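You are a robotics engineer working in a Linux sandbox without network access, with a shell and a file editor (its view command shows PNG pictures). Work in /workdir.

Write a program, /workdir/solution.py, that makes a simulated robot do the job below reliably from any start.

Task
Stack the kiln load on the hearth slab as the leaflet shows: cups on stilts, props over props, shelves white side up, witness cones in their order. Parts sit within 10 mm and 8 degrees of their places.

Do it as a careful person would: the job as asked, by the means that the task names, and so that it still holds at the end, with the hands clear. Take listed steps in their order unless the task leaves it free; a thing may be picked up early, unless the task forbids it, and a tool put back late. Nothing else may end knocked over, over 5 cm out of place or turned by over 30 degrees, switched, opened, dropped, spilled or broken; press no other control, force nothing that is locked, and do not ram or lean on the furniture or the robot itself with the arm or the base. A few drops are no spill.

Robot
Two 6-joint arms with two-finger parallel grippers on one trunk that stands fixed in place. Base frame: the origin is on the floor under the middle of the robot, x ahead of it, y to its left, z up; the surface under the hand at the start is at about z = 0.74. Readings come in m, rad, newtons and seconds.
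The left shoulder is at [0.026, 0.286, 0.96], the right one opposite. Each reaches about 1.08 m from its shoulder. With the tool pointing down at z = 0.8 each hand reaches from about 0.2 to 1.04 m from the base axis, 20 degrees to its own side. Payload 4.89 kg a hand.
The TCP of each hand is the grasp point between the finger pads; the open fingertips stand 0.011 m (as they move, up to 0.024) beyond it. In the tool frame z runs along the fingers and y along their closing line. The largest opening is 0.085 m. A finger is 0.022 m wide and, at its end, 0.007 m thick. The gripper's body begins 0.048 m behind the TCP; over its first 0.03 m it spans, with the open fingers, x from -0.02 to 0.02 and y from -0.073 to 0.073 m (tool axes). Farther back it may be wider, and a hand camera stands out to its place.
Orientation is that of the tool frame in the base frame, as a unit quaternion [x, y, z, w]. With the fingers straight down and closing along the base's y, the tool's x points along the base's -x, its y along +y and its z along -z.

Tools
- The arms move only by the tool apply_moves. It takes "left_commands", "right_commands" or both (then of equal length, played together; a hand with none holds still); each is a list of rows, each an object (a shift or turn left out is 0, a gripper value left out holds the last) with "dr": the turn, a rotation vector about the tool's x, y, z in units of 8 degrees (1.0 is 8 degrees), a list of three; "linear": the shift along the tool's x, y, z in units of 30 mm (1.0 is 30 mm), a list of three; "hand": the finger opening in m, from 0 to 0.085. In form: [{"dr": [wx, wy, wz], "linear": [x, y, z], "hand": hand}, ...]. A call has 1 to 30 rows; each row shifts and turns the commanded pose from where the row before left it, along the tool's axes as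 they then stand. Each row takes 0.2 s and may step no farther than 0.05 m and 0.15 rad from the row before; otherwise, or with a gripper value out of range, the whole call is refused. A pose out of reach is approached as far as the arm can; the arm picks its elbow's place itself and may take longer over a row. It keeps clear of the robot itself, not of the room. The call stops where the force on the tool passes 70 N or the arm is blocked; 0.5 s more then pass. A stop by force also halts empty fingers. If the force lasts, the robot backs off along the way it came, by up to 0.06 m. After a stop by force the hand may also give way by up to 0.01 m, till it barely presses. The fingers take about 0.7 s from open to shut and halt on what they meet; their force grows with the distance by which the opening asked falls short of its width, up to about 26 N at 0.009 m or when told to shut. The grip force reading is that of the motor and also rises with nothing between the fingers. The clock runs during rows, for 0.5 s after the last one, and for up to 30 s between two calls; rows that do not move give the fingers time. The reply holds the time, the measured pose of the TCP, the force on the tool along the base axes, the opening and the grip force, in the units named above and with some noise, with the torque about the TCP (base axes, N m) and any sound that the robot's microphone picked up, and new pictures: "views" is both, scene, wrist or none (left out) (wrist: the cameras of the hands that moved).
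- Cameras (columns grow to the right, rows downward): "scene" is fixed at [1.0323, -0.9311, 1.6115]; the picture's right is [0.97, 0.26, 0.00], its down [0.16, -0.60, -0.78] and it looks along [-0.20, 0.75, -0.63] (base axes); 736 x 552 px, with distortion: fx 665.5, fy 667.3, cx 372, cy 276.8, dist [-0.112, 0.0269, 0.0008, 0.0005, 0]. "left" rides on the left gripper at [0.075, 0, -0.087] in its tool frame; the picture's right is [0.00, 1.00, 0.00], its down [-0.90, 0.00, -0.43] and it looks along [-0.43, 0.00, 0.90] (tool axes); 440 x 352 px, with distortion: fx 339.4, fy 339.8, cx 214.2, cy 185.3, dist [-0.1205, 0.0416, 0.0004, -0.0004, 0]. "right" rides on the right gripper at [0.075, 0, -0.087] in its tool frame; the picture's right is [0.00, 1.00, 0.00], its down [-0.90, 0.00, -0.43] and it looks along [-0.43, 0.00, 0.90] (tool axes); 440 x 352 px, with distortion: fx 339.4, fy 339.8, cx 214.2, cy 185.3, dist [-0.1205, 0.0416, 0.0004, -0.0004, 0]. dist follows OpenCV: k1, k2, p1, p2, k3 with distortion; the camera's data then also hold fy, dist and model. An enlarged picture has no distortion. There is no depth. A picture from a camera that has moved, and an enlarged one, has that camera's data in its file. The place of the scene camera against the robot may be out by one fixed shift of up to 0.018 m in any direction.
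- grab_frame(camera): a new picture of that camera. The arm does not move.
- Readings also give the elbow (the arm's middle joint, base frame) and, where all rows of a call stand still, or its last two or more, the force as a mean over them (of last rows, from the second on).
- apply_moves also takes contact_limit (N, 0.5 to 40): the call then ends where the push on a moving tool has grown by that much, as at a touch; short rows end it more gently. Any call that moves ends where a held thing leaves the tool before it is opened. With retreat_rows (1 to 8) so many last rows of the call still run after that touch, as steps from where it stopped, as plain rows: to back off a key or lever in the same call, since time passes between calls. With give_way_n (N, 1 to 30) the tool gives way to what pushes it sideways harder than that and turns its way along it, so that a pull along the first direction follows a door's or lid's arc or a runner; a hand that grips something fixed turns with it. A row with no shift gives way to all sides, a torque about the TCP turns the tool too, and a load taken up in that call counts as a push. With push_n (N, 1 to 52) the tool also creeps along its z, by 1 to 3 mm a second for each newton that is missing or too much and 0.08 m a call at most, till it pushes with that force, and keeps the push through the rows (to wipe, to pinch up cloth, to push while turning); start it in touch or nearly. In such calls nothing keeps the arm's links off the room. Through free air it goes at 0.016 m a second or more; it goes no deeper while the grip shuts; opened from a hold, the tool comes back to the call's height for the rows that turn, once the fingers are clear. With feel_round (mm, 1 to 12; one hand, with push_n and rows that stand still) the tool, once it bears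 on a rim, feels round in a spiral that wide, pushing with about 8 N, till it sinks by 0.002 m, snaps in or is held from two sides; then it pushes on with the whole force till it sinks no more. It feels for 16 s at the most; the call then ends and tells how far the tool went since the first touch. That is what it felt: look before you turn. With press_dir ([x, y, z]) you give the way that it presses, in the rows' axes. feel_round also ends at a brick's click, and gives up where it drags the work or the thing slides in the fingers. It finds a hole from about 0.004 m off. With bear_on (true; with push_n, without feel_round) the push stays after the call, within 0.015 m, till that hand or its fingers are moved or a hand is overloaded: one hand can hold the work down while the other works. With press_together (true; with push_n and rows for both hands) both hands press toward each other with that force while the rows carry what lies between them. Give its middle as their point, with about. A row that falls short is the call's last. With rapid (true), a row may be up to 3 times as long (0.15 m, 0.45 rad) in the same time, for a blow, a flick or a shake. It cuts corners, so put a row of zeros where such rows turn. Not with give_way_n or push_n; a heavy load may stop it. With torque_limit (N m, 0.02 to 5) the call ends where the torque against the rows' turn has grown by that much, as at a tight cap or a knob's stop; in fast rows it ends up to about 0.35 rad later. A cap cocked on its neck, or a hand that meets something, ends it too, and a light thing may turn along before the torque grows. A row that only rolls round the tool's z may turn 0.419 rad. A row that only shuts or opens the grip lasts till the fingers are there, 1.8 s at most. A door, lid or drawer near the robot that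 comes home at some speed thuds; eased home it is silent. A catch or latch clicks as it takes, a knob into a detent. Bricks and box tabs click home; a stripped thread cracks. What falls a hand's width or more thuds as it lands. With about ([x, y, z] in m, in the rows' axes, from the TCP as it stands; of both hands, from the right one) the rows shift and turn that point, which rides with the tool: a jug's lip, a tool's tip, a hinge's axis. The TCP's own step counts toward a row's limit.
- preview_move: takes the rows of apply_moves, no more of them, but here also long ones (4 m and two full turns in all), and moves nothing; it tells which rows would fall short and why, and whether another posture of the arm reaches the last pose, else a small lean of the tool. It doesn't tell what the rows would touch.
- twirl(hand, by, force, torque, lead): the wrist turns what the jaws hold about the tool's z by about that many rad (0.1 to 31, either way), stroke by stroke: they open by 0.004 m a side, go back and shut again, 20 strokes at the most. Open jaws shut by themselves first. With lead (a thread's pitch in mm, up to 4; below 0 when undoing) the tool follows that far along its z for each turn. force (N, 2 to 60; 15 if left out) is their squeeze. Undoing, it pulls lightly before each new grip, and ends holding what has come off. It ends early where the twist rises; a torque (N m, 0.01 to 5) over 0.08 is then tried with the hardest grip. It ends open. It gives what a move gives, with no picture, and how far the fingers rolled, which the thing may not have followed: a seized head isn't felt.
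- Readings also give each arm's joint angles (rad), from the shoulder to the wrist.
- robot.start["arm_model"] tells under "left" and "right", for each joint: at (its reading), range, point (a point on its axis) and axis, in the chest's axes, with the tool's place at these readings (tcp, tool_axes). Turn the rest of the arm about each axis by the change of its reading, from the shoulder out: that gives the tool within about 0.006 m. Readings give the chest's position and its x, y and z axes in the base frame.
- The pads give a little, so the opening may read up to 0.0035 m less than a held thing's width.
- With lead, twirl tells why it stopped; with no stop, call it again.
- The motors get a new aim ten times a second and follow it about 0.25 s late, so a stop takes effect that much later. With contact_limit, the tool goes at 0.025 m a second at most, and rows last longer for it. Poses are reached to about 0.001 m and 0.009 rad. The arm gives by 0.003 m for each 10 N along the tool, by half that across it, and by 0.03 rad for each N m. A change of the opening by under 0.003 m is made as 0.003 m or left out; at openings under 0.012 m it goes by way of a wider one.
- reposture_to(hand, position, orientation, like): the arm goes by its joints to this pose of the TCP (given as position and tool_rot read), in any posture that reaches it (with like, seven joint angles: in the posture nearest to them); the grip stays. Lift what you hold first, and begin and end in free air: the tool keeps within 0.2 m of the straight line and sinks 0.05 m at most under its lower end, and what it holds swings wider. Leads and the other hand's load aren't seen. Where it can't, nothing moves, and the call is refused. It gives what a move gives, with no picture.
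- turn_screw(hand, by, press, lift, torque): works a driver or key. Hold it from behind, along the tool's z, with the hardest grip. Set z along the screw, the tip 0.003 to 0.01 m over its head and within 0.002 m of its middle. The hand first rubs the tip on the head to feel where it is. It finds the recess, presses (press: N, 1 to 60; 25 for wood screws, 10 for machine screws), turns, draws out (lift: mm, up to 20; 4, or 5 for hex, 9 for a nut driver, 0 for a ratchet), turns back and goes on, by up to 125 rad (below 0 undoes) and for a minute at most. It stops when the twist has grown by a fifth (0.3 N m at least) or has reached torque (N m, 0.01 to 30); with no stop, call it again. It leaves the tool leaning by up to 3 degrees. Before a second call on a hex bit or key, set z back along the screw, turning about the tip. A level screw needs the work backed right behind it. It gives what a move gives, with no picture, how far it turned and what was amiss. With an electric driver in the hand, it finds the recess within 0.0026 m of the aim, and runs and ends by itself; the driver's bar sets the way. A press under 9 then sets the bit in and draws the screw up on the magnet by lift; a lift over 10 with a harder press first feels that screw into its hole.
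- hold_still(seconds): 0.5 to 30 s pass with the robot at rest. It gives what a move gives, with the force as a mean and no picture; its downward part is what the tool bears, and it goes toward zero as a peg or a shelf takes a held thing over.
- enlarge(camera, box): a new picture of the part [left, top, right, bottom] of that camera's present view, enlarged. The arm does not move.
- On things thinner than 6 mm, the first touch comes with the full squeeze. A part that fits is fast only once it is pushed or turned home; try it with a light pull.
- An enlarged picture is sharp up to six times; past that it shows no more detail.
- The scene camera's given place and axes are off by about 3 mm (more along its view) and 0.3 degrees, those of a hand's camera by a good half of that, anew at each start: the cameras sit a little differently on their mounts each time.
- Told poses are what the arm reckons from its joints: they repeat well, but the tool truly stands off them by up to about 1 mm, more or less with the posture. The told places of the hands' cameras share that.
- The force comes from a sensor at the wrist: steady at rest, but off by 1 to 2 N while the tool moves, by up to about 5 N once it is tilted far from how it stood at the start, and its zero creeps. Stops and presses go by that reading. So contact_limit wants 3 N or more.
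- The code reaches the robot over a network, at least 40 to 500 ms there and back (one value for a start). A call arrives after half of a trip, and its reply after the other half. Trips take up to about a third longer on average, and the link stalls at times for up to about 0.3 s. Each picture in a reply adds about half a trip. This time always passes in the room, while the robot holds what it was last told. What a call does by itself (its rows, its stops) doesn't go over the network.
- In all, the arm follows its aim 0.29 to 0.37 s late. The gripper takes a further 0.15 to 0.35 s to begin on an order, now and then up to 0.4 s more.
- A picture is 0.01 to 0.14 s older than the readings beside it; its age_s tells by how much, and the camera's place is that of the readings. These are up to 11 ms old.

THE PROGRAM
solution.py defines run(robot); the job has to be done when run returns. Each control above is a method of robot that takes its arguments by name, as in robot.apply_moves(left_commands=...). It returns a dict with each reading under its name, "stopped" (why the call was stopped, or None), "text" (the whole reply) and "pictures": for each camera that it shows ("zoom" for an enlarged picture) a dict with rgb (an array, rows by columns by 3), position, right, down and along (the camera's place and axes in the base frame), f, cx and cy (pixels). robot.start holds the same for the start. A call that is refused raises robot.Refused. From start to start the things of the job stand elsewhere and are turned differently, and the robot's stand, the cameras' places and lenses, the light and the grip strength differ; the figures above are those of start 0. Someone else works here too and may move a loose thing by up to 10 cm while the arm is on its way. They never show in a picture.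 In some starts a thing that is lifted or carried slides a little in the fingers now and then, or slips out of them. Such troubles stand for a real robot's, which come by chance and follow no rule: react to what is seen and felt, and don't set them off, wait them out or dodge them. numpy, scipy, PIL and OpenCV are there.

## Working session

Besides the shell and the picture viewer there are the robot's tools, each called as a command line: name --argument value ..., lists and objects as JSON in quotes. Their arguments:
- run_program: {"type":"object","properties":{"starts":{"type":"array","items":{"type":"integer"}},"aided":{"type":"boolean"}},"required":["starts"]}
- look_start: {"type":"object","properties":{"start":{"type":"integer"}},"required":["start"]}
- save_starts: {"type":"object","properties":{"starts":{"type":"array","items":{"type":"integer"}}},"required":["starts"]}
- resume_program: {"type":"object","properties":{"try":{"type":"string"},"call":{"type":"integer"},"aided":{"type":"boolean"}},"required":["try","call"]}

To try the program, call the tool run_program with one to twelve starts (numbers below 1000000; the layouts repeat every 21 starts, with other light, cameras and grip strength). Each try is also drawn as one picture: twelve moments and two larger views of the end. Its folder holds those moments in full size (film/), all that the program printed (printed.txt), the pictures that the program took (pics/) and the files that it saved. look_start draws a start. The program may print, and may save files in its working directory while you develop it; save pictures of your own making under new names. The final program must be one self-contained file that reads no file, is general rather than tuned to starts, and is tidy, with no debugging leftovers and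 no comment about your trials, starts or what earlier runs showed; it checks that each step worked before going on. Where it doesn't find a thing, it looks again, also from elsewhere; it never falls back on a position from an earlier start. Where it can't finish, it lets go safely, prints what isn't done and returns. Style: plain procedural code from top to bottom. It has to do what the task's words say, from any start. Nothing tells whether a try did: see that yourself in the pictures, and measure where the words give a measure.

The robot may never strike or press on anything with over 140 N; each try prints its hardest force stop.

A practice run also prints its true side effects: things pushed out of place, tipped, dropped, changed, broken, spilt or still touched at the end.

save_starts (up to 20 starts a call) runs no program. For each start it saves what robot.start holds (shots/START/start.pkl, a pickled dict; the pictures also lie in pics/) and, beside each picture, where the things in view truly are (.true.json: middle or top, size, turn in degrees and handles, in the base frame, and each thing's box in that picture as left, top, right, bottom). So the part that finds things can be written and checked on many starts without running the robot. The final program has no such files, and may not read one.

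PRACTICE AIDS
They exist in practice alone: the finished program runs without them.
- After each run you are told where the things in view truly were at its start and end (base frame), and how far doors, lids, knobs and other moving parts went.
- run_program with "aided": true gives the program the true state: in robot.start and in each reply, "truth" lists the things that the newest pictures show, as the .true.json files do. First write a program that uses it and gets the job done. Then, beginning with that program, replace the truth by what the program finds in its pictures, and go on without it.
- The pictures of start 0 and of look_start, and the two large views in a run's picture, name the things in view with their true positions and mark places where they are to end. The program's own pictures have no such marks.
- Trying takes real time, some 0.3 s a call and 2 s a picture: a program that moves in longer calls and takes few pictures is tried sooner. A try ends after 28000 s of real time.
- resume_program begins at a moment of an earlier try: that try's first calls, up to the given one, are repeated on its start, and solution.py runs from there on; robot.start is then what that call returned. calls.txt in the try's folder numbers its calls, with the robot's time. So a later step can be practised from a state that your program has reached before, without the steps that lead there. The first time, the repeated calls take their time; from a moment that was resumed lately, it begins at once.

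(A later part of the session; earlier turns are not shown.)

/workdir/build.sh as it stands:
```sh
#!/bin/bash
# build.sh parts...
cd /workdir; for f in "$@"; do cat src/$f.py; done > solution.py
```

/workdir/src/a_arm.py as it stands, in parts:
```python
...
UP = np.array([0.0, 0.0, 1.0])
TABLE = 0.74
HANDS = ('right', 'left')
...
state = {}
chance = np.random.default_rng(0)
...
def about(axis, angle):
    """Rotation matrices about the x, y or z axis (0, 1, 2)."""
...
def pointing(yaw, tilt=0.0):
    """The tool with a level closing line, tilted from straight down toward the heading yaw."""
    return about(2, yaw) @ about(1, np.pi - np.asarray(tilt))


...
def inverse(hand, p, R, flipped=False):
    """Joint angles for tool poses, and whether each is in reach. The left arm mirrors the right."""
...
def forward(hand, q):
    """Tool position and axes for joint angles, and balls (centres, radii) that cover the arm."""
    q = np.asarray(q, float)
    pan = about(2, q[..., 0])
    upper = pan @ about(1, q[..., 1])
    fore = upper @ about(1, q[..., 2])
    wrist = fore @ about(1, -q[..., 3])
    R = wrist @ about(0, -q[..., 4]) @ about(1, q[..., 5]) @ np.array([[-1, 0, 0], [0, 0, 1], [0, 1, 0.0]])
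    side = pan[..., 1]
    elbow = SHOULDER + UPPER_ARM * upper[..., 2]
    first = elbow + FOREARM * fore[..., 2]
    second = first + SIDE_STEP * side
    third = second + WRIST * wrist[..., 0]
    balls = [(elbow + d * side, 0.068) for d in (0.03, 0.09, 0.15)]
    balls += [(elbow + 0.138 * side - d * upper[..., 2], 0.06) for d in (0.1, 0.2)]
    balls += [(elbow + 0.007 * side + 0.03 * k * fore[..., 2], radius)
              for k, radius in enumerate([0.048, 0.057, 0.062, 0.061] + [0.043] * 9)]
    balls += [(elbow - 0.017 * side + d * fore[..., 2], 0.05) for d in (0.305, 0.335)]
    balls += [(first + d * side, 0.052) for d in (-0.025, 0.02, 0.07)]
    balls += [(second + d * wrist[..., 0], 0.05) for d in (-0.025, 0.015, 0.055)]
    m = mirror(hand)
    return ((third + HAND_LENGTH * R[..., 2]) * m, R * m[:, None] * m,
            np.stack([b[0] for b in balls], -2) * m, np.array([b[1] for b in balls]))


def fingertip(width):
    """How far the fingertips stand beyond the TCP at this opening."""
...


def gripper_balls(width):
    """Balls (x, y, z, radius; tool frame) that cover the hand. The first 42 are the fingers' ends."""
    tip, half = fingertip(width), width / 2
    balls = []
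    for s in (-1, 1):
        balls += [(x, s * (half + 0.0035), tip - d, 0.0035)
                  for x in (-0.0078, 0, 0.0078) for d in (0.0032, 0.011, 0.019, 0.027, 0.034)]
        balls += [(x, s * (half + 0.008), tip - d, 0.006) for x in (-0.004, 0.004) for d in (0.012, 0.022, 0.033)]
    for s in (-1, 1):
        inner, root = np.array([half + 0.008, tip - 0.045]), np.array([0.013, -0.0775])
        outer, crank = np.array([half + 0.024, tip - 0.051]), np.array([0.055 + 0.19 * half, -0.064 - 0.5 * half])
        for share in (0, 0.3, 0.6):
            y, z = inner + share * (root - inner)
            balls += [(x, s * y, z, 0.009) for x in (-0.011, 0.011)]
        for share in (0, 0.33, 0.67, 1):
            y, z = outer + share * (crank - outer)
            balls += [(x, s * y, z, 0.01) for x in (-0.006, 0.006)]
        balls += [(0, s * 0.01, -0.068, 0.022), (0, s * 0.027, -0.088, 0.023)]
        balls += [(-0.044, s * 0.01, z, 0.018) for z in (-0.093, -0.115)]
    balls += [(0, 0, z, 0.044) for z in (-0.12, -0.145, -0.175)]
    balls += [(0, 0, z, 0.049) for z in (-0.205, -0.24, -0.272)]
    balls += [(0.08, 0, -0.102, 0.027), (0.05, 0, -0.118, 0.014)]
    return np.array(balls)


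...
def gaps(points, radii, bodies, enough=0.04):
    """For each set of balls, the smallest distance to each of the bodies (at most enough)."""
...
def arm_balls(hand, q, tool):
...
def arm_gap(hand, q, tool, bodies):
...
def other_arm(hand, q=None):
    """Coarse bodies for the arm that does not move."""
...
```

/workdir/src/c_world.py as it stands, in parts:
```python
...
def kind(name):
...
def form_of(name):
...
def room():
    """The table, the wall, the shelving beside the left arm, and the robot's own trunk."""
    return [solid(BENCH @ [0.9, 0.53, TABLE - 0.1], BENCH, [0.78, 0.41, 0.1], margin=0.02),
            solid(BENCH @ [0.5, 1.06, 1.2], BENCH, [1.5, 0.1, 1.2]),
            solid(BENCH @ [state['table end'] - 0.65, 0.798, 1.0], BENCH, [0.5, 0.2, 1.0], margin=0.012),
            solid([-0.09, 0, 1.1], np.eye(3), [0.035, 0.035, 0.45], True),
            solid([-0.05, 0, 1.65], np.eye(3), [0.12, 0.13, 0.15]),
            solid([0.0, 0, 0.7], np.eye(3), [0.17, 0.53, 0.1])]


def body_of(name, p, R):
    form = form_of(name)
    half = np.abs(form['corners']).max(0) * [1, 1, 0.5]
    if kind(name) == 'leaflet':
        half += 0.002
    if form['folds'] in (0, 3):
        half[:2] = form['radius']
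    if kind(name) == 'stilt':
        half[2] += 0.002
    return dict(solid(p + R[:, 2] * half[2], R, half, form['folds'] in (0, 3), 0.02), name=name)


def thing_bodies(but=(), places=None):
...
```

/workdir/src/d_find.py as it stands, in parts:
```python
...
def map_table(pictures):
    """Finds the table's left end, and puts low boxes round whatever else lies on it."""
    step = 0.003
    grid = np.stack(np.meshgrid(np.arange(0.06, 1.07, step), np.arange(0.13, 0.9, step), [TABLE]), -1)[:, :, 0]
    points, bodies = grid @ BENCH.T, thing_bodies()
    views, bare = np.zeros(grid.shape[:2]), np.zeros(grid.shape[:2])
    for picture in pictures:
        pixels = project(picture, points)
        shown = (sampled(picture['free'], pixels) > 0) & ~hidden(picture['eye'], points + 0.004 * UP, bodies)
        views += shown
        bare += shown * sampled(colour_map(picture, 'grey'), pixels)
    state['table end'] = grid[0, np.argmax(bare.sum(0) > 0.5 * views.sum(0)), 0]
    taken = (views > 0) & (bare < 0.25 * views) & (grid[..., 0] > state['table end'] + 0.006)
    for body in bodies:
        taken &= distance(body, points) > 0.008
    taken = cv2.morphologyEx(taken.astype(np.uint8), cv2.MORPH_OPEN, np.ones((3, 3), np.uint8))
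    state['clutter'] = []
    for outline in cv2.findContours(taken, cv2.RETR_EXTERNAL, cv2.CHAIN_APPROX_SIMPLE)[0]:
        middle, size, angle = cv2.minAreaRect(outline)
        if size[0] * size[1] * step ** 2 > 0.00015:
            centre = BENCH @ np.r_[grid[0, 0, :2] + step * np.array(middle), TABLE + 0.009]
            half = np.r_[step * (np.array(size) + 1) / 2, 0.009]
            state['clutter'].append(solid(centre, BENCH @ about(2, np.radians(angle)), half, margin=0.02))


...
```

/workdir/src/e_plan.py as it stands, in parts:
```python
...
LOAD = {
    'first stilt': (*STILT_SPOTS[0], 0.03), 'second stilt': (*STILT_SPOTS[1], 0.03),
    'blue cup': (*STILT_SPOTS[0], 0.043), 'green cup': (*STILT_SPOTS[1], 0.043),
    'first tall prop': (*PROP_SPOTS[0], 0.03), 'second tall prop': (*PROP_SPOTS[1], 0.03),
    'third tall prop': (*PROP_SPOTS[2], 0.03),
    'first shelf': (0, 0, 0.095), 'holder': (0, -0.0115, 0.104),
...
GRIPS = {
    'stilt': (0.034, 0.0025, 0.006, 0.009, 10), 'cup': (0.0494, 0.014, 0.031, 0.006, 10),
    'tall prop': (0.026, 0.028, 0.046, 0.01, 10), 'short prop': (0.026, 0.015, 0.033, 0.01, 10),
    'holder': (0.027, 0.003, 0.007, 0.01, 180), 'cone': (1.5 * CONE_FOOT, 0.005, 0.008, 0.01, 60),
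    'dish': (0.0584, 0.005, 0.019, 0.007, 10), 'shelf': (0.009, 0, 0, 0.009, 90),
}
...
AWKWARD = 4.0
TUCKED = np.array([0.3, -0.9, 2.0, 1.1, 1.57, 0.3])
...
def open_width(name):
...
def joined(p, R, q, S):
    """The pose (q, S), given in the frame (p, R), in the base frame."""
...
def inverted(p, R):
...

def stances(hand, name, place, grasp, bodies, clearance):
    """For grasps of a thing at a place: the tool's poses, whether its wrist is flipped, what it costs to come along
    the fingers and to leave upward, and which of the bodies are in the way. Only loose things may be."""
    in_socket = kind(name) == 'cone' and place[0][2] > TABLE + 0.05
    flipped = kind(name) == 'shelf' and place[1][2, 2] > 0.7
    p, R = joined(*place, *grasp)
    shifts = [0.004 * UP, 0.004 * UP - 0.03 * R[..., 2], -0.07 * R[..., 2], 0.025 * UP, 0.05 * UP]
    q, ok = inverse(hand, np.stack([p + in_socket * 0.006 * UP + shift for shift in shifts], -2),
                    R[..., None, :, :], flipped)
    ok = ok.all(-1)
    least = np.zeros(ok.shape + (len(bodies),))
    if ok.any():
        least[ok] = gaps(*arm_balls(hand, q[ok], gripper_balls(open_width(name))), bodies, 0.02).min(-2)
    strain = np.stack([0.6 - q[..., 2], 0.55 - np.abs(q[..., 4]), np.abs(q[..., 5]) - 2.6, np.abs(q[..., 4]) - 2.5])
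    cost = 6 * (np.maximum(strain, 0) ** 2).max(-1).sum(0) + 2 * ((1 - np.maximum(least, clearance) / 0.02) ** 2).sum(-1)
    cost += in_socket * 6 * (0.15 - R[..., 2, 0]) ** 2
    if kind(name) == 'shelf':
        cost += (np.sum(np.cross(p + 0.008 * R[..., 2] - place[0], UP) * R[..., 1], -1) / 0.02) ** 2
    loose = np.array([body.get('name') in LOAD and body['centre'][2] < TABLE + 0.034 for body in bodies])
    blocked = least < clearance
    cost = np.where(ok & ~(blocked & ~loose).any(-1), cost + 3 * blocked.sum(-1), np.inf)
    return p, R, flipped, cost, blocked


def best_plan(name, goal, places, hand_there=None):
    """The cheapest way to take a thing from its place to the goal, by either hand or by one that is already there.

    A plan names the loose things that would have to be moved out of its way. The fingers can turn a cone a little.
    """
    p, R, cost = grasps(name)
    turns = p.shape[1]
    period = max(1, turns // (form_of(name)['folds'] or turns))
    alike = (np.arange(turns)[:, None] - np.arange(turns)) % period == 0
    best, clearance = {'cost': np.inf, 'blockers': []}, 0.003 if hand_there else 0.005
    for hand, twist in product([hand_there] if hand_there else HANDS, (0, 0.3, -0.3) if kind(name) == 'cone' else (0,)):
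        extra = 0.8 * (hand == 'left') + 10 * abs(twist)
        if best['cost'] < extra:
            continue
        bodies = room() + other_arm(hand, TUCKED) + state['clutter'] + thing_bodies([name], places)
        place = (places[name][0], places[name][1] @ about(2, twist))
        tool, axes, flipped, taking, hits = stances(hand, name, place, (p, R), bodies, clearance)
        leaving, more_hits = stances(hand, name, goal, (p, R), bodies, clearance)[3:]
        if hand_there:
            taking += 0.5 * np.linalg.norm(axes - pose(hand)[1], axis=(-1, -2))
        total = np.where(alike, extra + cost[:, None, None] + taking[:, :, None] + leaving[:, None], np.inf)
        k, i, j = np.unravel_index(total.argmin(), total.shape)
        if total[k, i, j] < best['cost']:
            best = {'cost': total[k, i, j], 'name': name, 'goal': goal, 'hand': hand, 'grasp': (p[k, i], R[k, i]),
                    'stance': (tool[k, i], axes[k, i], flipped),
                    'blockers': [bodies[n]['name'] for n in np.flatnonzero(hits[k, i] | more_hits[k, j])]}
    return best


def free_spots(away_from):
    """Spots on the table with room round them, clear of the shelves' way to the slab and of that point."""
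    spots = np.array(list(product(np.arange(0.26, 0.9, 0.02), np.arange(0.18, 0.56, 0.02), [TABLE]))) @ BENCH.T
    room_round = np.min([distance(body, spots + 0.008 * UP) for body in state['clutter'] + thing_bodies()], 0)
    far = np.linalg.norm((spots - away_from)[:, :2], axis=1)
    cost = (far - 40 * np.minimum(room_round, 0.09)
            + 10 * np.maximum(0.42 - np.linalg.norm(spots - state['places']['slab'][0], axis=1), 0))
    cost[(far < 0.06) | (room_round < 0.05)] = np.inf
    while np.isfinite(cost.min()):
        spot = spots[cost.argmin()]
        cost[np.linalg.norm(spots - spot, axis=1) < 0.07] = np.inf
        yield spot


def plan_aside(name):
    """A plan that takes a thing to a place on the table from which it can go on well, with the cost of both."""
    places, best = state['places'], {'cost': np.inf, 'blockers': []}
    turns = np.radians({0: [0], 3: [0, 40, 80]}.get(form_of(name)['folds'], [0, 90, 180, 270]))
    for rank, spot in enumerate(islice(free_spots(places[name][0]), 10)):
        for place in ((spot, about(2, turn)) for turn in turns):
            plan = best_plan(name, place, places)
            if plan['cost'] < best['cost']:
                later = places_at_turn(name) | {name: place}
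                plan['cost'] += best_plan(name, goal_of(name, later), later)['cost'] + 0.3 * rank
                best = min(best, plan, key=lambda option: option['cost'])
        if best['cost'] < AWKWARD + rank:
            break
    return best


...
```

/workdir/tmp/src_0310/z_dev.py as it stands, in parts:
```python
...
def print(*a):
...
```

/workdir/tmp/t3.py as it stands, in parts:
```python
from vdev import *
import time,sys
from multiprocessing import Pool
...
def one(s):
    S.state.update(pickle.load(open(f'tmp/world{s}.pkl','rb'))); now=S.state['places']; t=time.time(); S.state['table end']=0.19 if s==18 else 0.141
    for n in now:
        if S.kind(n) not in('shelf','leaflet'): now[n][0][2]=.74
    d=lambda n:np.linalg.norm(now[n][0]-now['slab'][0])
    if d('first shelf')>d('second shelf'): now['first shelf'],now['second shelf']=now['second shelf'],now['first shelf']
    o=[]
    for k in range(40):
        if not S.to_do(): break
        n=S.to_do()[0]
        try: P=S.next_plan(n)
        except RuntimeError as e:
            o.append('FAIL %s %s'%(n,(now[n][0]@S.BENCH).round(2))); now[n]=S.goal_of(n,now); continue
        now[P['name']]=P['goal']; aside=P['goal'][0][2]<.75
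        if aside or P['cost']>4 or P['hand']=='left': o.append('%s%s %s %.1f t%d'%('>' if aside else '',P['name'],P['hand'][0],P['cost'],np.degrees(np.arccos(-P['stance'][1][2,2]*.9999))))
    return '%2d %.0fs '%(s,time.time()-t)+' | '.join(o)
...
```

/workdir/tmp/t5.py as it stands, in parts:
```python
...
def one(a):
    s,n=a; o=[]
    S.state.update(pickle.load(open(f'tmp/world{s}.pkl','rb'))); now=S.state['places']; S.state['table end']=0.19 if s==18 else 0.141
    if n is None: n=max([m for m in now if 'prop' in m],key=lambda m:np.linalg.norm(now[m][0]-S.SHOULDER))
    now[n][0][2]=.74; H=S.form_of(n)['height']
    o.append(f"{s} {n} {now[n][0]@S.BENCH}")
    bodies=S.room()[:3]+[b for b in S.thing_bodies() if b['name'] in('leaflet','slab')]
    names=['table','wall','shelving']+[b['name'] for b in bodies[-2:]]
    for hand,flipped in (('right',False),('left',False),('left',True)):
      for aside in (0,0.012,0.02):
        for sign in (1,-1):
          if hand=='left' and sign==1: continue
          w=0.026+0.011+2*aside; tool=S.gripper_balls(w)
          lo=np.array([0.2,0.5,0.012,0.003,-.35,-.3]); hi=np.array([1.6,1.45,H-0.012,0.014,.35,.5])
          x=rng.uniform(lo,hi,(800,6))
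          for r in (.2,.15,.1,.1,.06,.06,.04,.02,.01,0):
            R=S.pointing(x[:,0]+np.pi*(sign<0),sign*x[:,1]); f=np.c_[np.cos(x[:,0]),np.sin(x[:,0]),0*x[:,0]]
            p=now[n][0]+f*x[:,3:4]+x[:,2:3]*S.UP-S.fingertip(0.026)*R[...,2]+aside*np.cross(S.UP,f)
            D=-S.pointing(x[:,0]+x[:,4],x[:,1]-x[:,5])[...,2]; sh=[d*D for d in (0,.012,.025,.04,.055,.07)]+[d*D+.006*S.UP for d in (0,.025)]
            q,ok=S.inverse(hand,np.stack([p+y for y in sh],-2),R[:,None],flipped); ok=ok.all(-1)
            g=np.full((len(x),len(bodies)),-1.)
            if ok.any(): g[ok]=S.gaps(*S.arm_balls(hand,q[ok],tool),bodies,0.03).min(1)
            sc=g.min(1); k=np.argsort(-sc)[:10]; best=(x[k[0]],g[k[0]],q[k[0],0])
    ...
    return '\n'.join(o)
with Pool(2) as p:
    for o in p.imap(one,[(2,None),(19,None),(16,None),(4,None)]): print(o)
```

```bash
cd /workdir; python3 - <<'E'
def sub(f,a,b):
    s=open('src/'+f+'.py').read(); assert s.count(a)==1,(f,a,s.count(a)); open('src/'+f+'.py','w').write(s.replace(a,b))
sub('a_arm','''        for share in (0, 0.33, 0.67, 1):
            y, z = outer + share * (crank - outer)
            balls += [(x, s * y, z, 0.01) for x in (-0.006, 0.006)]''','''        for share in (0, 0.25, 0.5, 0.75, 1):
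            y, z = outer + share * (crank - outer)
            balls += [(x, s * y, z, 0.008) for x in (-0.006, 0.006)]''')
sub('a_arm','[0.048, 0.057, 0.062, 0.061] + [0.043] * 9','[0.048, 0.056, 0.06, 0.06] + [0.042] * 9')
sub('a_arm','balls = [(elbow + d * side, 0.068) for d in (0.03, 0.09, 0.15)]','balls = [(elbow + d * side, 0.068) for d in (0.035, 0.09, 0.15)]')
sub('c_world',"""    if kind(name) == 'leaflet':
        half += 0.002
""","")
sub('c_world',"state['table end'] - 0.65, 0.798","state['table end'] - 0.653, 0.801")
s=open('tmp/t5.py').read()
s=s.replace("0.012,0.003,-.35","0.012,0.001,-.35").replace("0.026+0.011+","0.026+0.010+").replace("(0,0.012,0.02)","(0,0.006,0.012)").replace(",(16,None),(4,None)","").replace("(800,6)","(2000,6)")
open('tmp/t5.py','w').write(s)
E
./build.sh a_arm b_sight c_world d_find e_plan f_look; OMP_NUM_THREADS=1 python3 -c "exec(open('tmp/t5.py').read())"; python3 - <<'E'
from vdev import *
for q in ([0.042,0.199,1.503,1.7,0.447,0.298],[0.051,0.45,1.454,1.901,0.447,0.3],[0.052,0.6,1.553,2.155,0.447,0.305],[0.105,0.801,1.306,2.107,0.447,0.3],[0.11,0.702,0.899,3.105,0.304,0.311],[0.096,0.876,0.705,3.07,0.302,0.29],[0.077,1.004,0.541,3.044,0.297,0.3],[0.066,1.112,0.398,3.023,0.297,0.312],[0.054,1.189,0.321,2.986,0.298,0.286]):
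    print(q[:3],round(1000*S.arm_gap('left',np.array(q),S.gripper_balls(.085),S.room()[2:3]),1))
E
```

```text
2 second short prop [0.24  0.853 0.74 ]
   left 0 aside 0 up head 56 tilt 66 h 34 past 7[-20.  10.] {'table': 2, 'shelving': -1, 'leaflet': -1}[ 0.08  1.05  1.68  3.56  2.49 -2.51]
   left 0 aside 6 up head 57 tilt 66 h 34 past 4[-20.   4.] {'table': 3, 'shelving': 1, 'leaflet': 1}[ 0.09  1.05  1.69  3.54  2.51 -2.48]
   left 0 aside 12 up head 59 tilt 66 h 31 past 1[-20.  -6.] {'table': 2, 'shelving': 2, 'leaflet': 2}[ 0.09  1.05  1.69  3.51  2.54 -2.44]
   left 1 aside 0 up head 54 tilt 74 h 31 past 1[-20.  -5.] {'table': 2, 'shelving': 2, 'leaflet': 2}[ 0.1   0.96  1.39  0.27 -2.55  0.43]
   left 1 aside 6 up head 55 tilt 77 h 38 past 2[-19.  21.] {'table': 3, 'shelving': 3, 'leaflet': 3}[ 0.11  0.95  1.41  0.34 -2.59  0.39]
   left 1 aside 12 up head 57 tilt 74 h 34 past 3[-20.  11.] {'table': 5, 'shelving': 4, 'leaflet': 4}[ 0.1   0.97  1.35  0.19 -2.61  0.5 ]
19 second short prop [0.326 0.856 0.74 ]
   left 0 aside 0 up head 41 tilt 63 h 37 past 7[1. 9.] {'table': 9, 'shelving': 9, 'leaflet': 8}[ 0.1   1.07  1.58  3.57  2.28 -2.69]
   left 0 aside 6 up head 44 tilt 62 h 29 past 6[-4. 29.] {'table': 10, 'shelving': 10, 'leaflet': 10}[ 0.1   1.07  1.58  3.52  2.3  -2.63]
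   left 0 aside 12 up head 46 tilt 63 h 38 past 1[-17.  -9.] {'table': 13, 'shelving': 13, 'leaflet': 13}[ 0.12  1.06  1.58  3.51  2.35 -2.61]
   left 1 aside 0 up head 40 tilt 71 h 35 past 4[ -5. -16.] {'table': 13, 'shelving': 10, 'leaflet': 10}[ 0.12  0.97  1.29  0.22 -2.34  0.34]
   left 1 aside 6 up head 42 tilt 70 h 33 past 2[-19.   4.] {'table': 13, 'shelving': 12, 'leaflet': 12}[ 0.12  0.98  1.27  0.18 -2.37  0.37]
   left 1 aside 12 up head 45 tilt 69 h 38 past 1[-0. 22.] {'table': 20, 'shelving': 15, 'leaflet': 14}[ 0.13  0.99  1.24  0.1  -2.4   0.43]
[0.042, 0.199, 1.503] -19.6
[0.051, 0.45, 1.454] -3.4
[0.052, 0.6, 1.553] -4.2
[0.105, 0.801, 1.306] -2.1
[0.11, 0.702, 0.899] 0.6
[0.096, 0.876, 0.705] -1.4
[0.077, 1.004, 0.541] 0.0
[0.066, 1.112, 0.398] 3.2
[0.054, 1.189, 0.321] 7.7
```

```bash
cd /workdir; python3 - <<'E'
def sub(f,a,b):
    s=open('src/'+f+'.py').read(); assert s.count(a)==1,(f,a,s.count(a)); open('src/'+f+'.py','w').write(s.replace(a,b))
sub('a_arm','''    balls += [(elbow + 0.007 * side + 0.03 * k * fore[..., 2], radius)
              for k, radius in enumerate([0.048, 0.056, 0.06, 0.06] + [0.042] * 9)]''','''    balls += [(elbow + 0.007 * side + 0.03 * k * fore[..., 2], radius)
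              for k, radius in enumerate([0.044, 0.05, 0.056, 0.061, 0.061] + [0.042] * 9, -1)]''')
sub('d_find','''    state['table end'] = grid[0, np.argmax(bare.sum(0) > 0.5 * views.sum(0)), 0]
''','''    share = bare.sum(0) / (views.sum(0) + 1e-9)
    k = np.argmax(share > 0.5)
    state['table end'] = grid[0, k, 0] - step * (share[k] - 0.5) / (share[k] - share[k - 1])
''')
sub('e_plan','''def stances(hand, name, place, grasp, bodies, clearance):''','''def strain(q):
    """What it costs to pass through joint angles near those at which the arm moves badly."""
    near = np.stack([0.6 - q[..., 2], 0.55 - np.abs(q[..., 4]), np.abs(q[..., 5]) - 2.6, np.abs(q[..., 4]) - 2.5])
    return 6 * (np.maximum(near, 0) ** 2).max(-1).sum(0)


def surroundings(hand, name, places):
    """The bodies round a thing that a hand is to move, and which of them are loose parts on the table."""
    bodies = room() + other_arm(hand, TUCKED) + state['clutter'] + thing_bodies([name], places)
    return bodies, np.array([body.get('name') in LOAD and body['centre'][2] < TABLE + 0.034 for body in bodies])


def stances(hand, name, place, grasp, bodies, loose, clearance):''')
sub('e_plan','''    strain = np.stack([0.6 - q[..., 2], 0.55 - np.abs(q[..., 4]), np.abs(q[..., 5]) - 2.6, np.abs(q[..., 4]) - 2.5])
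    cost = 6 * (np.maximum(strain, 0) ** 2).max(-1).sum(0) + 2 * ((1 - np.maximum(least, clearance) / 0.02) ** 2).sum(-1)
''','''    cost = strain(q) + 2 * ((1 - np.maximum(least, clearance) / 0.02) ** 2).sum(-1)
''')
sub('e_plan','''    loose = np.array([body.get('name') in LOAD and body['centre'][2] < TABLE + 0.034 for body in bodies])
    blocked = least''','''    blocked = least''')
sub('e_plan','''        bodies = room() + other_arm(hand, TUCKED) + state['clutter'] + thing_bodies([name], places)
        place = (''','''        bodies, loose = surroundings(hand, name, places)
        place = (''')
sub('e_plan','''stances(hand, name, place, (p, R), bodies, clearance)''','''stances(hand, name, place, (p, R), bodies, loose, clearance)''')
sub('e_plan','''stances(hand, name, goal, (p, R), bodies, clearance)[3:]''','''stances(hand, name, goal, (p, R), bodies, loose, clearance)[3:]''')
sub('e_plan','''                    'stance': (tool[k, i], axes[k, i], flipped),
''','''                    'stance': (tool[k, i], axes[k, i], flipped), 'back': -axes[k, i, :, 2], 'width': open_width(name),
''')
sub('e_plan','''def free_spots(away_from):''','''def cramped_plan(name, earlier=None):
    """A plan to draw a round thing out of a cramped corner, found by trial or by improving on an earlier one.

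    The trials vary the fingers' heading and tilt, how high and how far in their tips are, the heading of the way in,
    and how far off the middle the thing stands till the fingers shut.
    """
    width, lowest = GRIPS[kind(name)][:2]
    low = np.array([0.0, -1.4, lowest + 0.011, 0.002, -0.35])
    high = np.array([1.6, 1.4, max(form_of(name)['height'] - 0.013, low[2]), 0.012, 0.35])
    best = {'cost': np.inf, 'blockers': []}
    for hand, flipped, aside in [earlier['how']] if earlier else product(HANDS, (False, True), (0.0, 0.008)):
        bodies, loose = surroundings(hand, name, state['places'])
        spread = width + 0.01 + 2 * aside
        x = earlier['trial'][None] if earlier else chance.uniform(low, high, (1200, 5))
        for scatter in (0.1, 0.07, 0.05, 0.03, 0.02, 0.01, 0.005, 0.0)[4 * bool(earlier):]:
            R = pointing(x[:, 0] + np.pi * (x[:, 1] < 0), x[:, 1])
            ahead, left = np.moveaxis(about(2, x[:, 0]), -1, 0)[:2]
            p = state['places'][name][0] + x[:, 2:3] * UP + x[:, 3:4] * ahead - fingertip(width) * R[..., 2]
            back = -pointing(x[:, 0] + x[:, 4], np.abs(x[:, 1]))[..., 2]
            way = [d * back for d in (0, 0.015, 0.04, 0.07, 0.11)] + [d * back + 0.006 * UP for d in (0, 0.027, 0.055)]
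            q, ok = inverse(hand, np.stack(way, 1) + (p + aside * left)[:, None], R[:, None], flipped)
            ok = ok.all(1)
            if not ok.any():
                break
            least = np.zeros((len(x), len(bodies)))
            least[ok] = gaps(*arm_balls(hand, q[ok], gripper_balls(spread)), bodies, 0.02).min(1)
            nearness = np.where(least > 0, np.exp(-np.abs(least) / 0.005), 1 - least / 0.005)
            cost = np.where(ok, strain(q) + 4 * np.where(loose, np.minimum(nearness, 0.3), nearness)[:, 1:].sum(1)
                            + nearness[:, 0] + 60 * (0.012 - x[:, 3] + aside) + 0.7 * flipped, np.inf)
            order = np.argsort(cost)[:8]
            k = order[0]
            if cost[k] < best['cost'] and least[k, ~loose].min() > -0.001:
                best = {'cost': cost[k], 'name': name, 'goal': None, 'hand': hand, 'back': back[k], 'width': spread,
                        'grasp': joined(*inverted(*state['places'][name]), p[k], R[k]),
                        'stance': (p[k] + aside * left[k], R[k], flipped), 'how': (hand, flipped, aside), 'trial': x[k],
                        'blockers': [bodies[n]['name'] for n in np.flatnonzero(loose & (least[k] < 0.006))],
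                        'gaps': {str(bodies[n].get('name', n)): round(float(1000 * least[k, n]), 1) for n in np.flatnonzero(least[k] < 0.015)}}
            x = np.repeat(x[order], 120 // len(order), 0)
            x = np.clip(x + chance.normal(0, scatter, x.shape) * (high - low) * (np.arange(len(x)) > 0)[:, None], low, high)
    return best


def free_spots(away_from):''')
sub('e_plan','''        if best['cost'] < AWKWARD + rank:
            break
    return best
''','''        if best['cost'] < AWKWARD + rank or rank == 2 and best['cost'] == np.inf:
            break
    if best['cost'] > AWKWARD + 1 and GRIPS[kind(name)][4] == 10:
        return min(best, cramped_plan(name), key=lambda option: option['cost'])
    return best
''')
s=open('tmp/t3.py').read()
s=s.replace("now[P['name']]=P['goal'];","P['goal']=P['goal'] or (next(S.free_spots(now[n][0])),np.eye(3)); now[P['name']]=P['goal'];").replace("*.9999))))","*.9999)))+(' %s %s %s'%(P['how'],P['trial'].round(3),P['gaps']) if 'how' in P else ''))").replace("import time,sys","import time,sys; np.set_printoptions(precision=3)")
open('tmp/t3.py','w').write(s)
E
./build.sh a_arm b_sight c_world d_find e_plan f_look; OMP_NUM_THREADS=1 python3 -c "exec(open('tmp/t3.py').read())"
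```

```text
 0 12s 
 1 13s 
 2 17s >second short prop l 10.7 t74 ('left', True, 0.008) [ 1.006 -1.296  0.037  0.005 -0.349] {'0': 8.2, '2': 4.6, 'leaflet': 2.3}
 3 10s 
 4 19s >third tall prop l 5.6 t69 ('left', False, 0.0) [ 1.369 -1.22   0.043  0.008 -0.18 ] {'2': 14.7} | first shelf r 6.7 t40
 5 12s third tall prop l 3.6 t65 | pink cone r 6.8 t35
 6 18s >pink cone r 7.3 t55
 7 15s >pink cone r 3.1 t12
 8 38s >first short prop r 0.1 t0
 9 11s 
10 11s 
11 11s 
12 11s 
13 11s 
14 13s >holder r 2.7 t12
15 16s purple cone l 4.1 t12
16 16s >third tall prop r 6.4 t57 ('right', False, 0.0) [ 0.497  1.007  0.047  0.004 -0.139] {'leaflet': 10.0} | first shelf r 6.7 t40 | purple cone l 2.9 t12
17 11s 
18 11s second shelf r 10.4 t60
19 17s >second short prop l 6.5 t61 ('left', False, 0.008) [ 0.785 -1.081  0.033  0.011 -0.049] {'0': 12.7, '2': 9.6, 'leaflet': 9.6, 'first short prop': 14.5}
20 19s >first tall prop r 6.5 t52 ('right', False, 0.0) [0.591 0.917 0.05  0.004 0.137] {'leaflet': 9.7, 'second short prop': 13.5}
```

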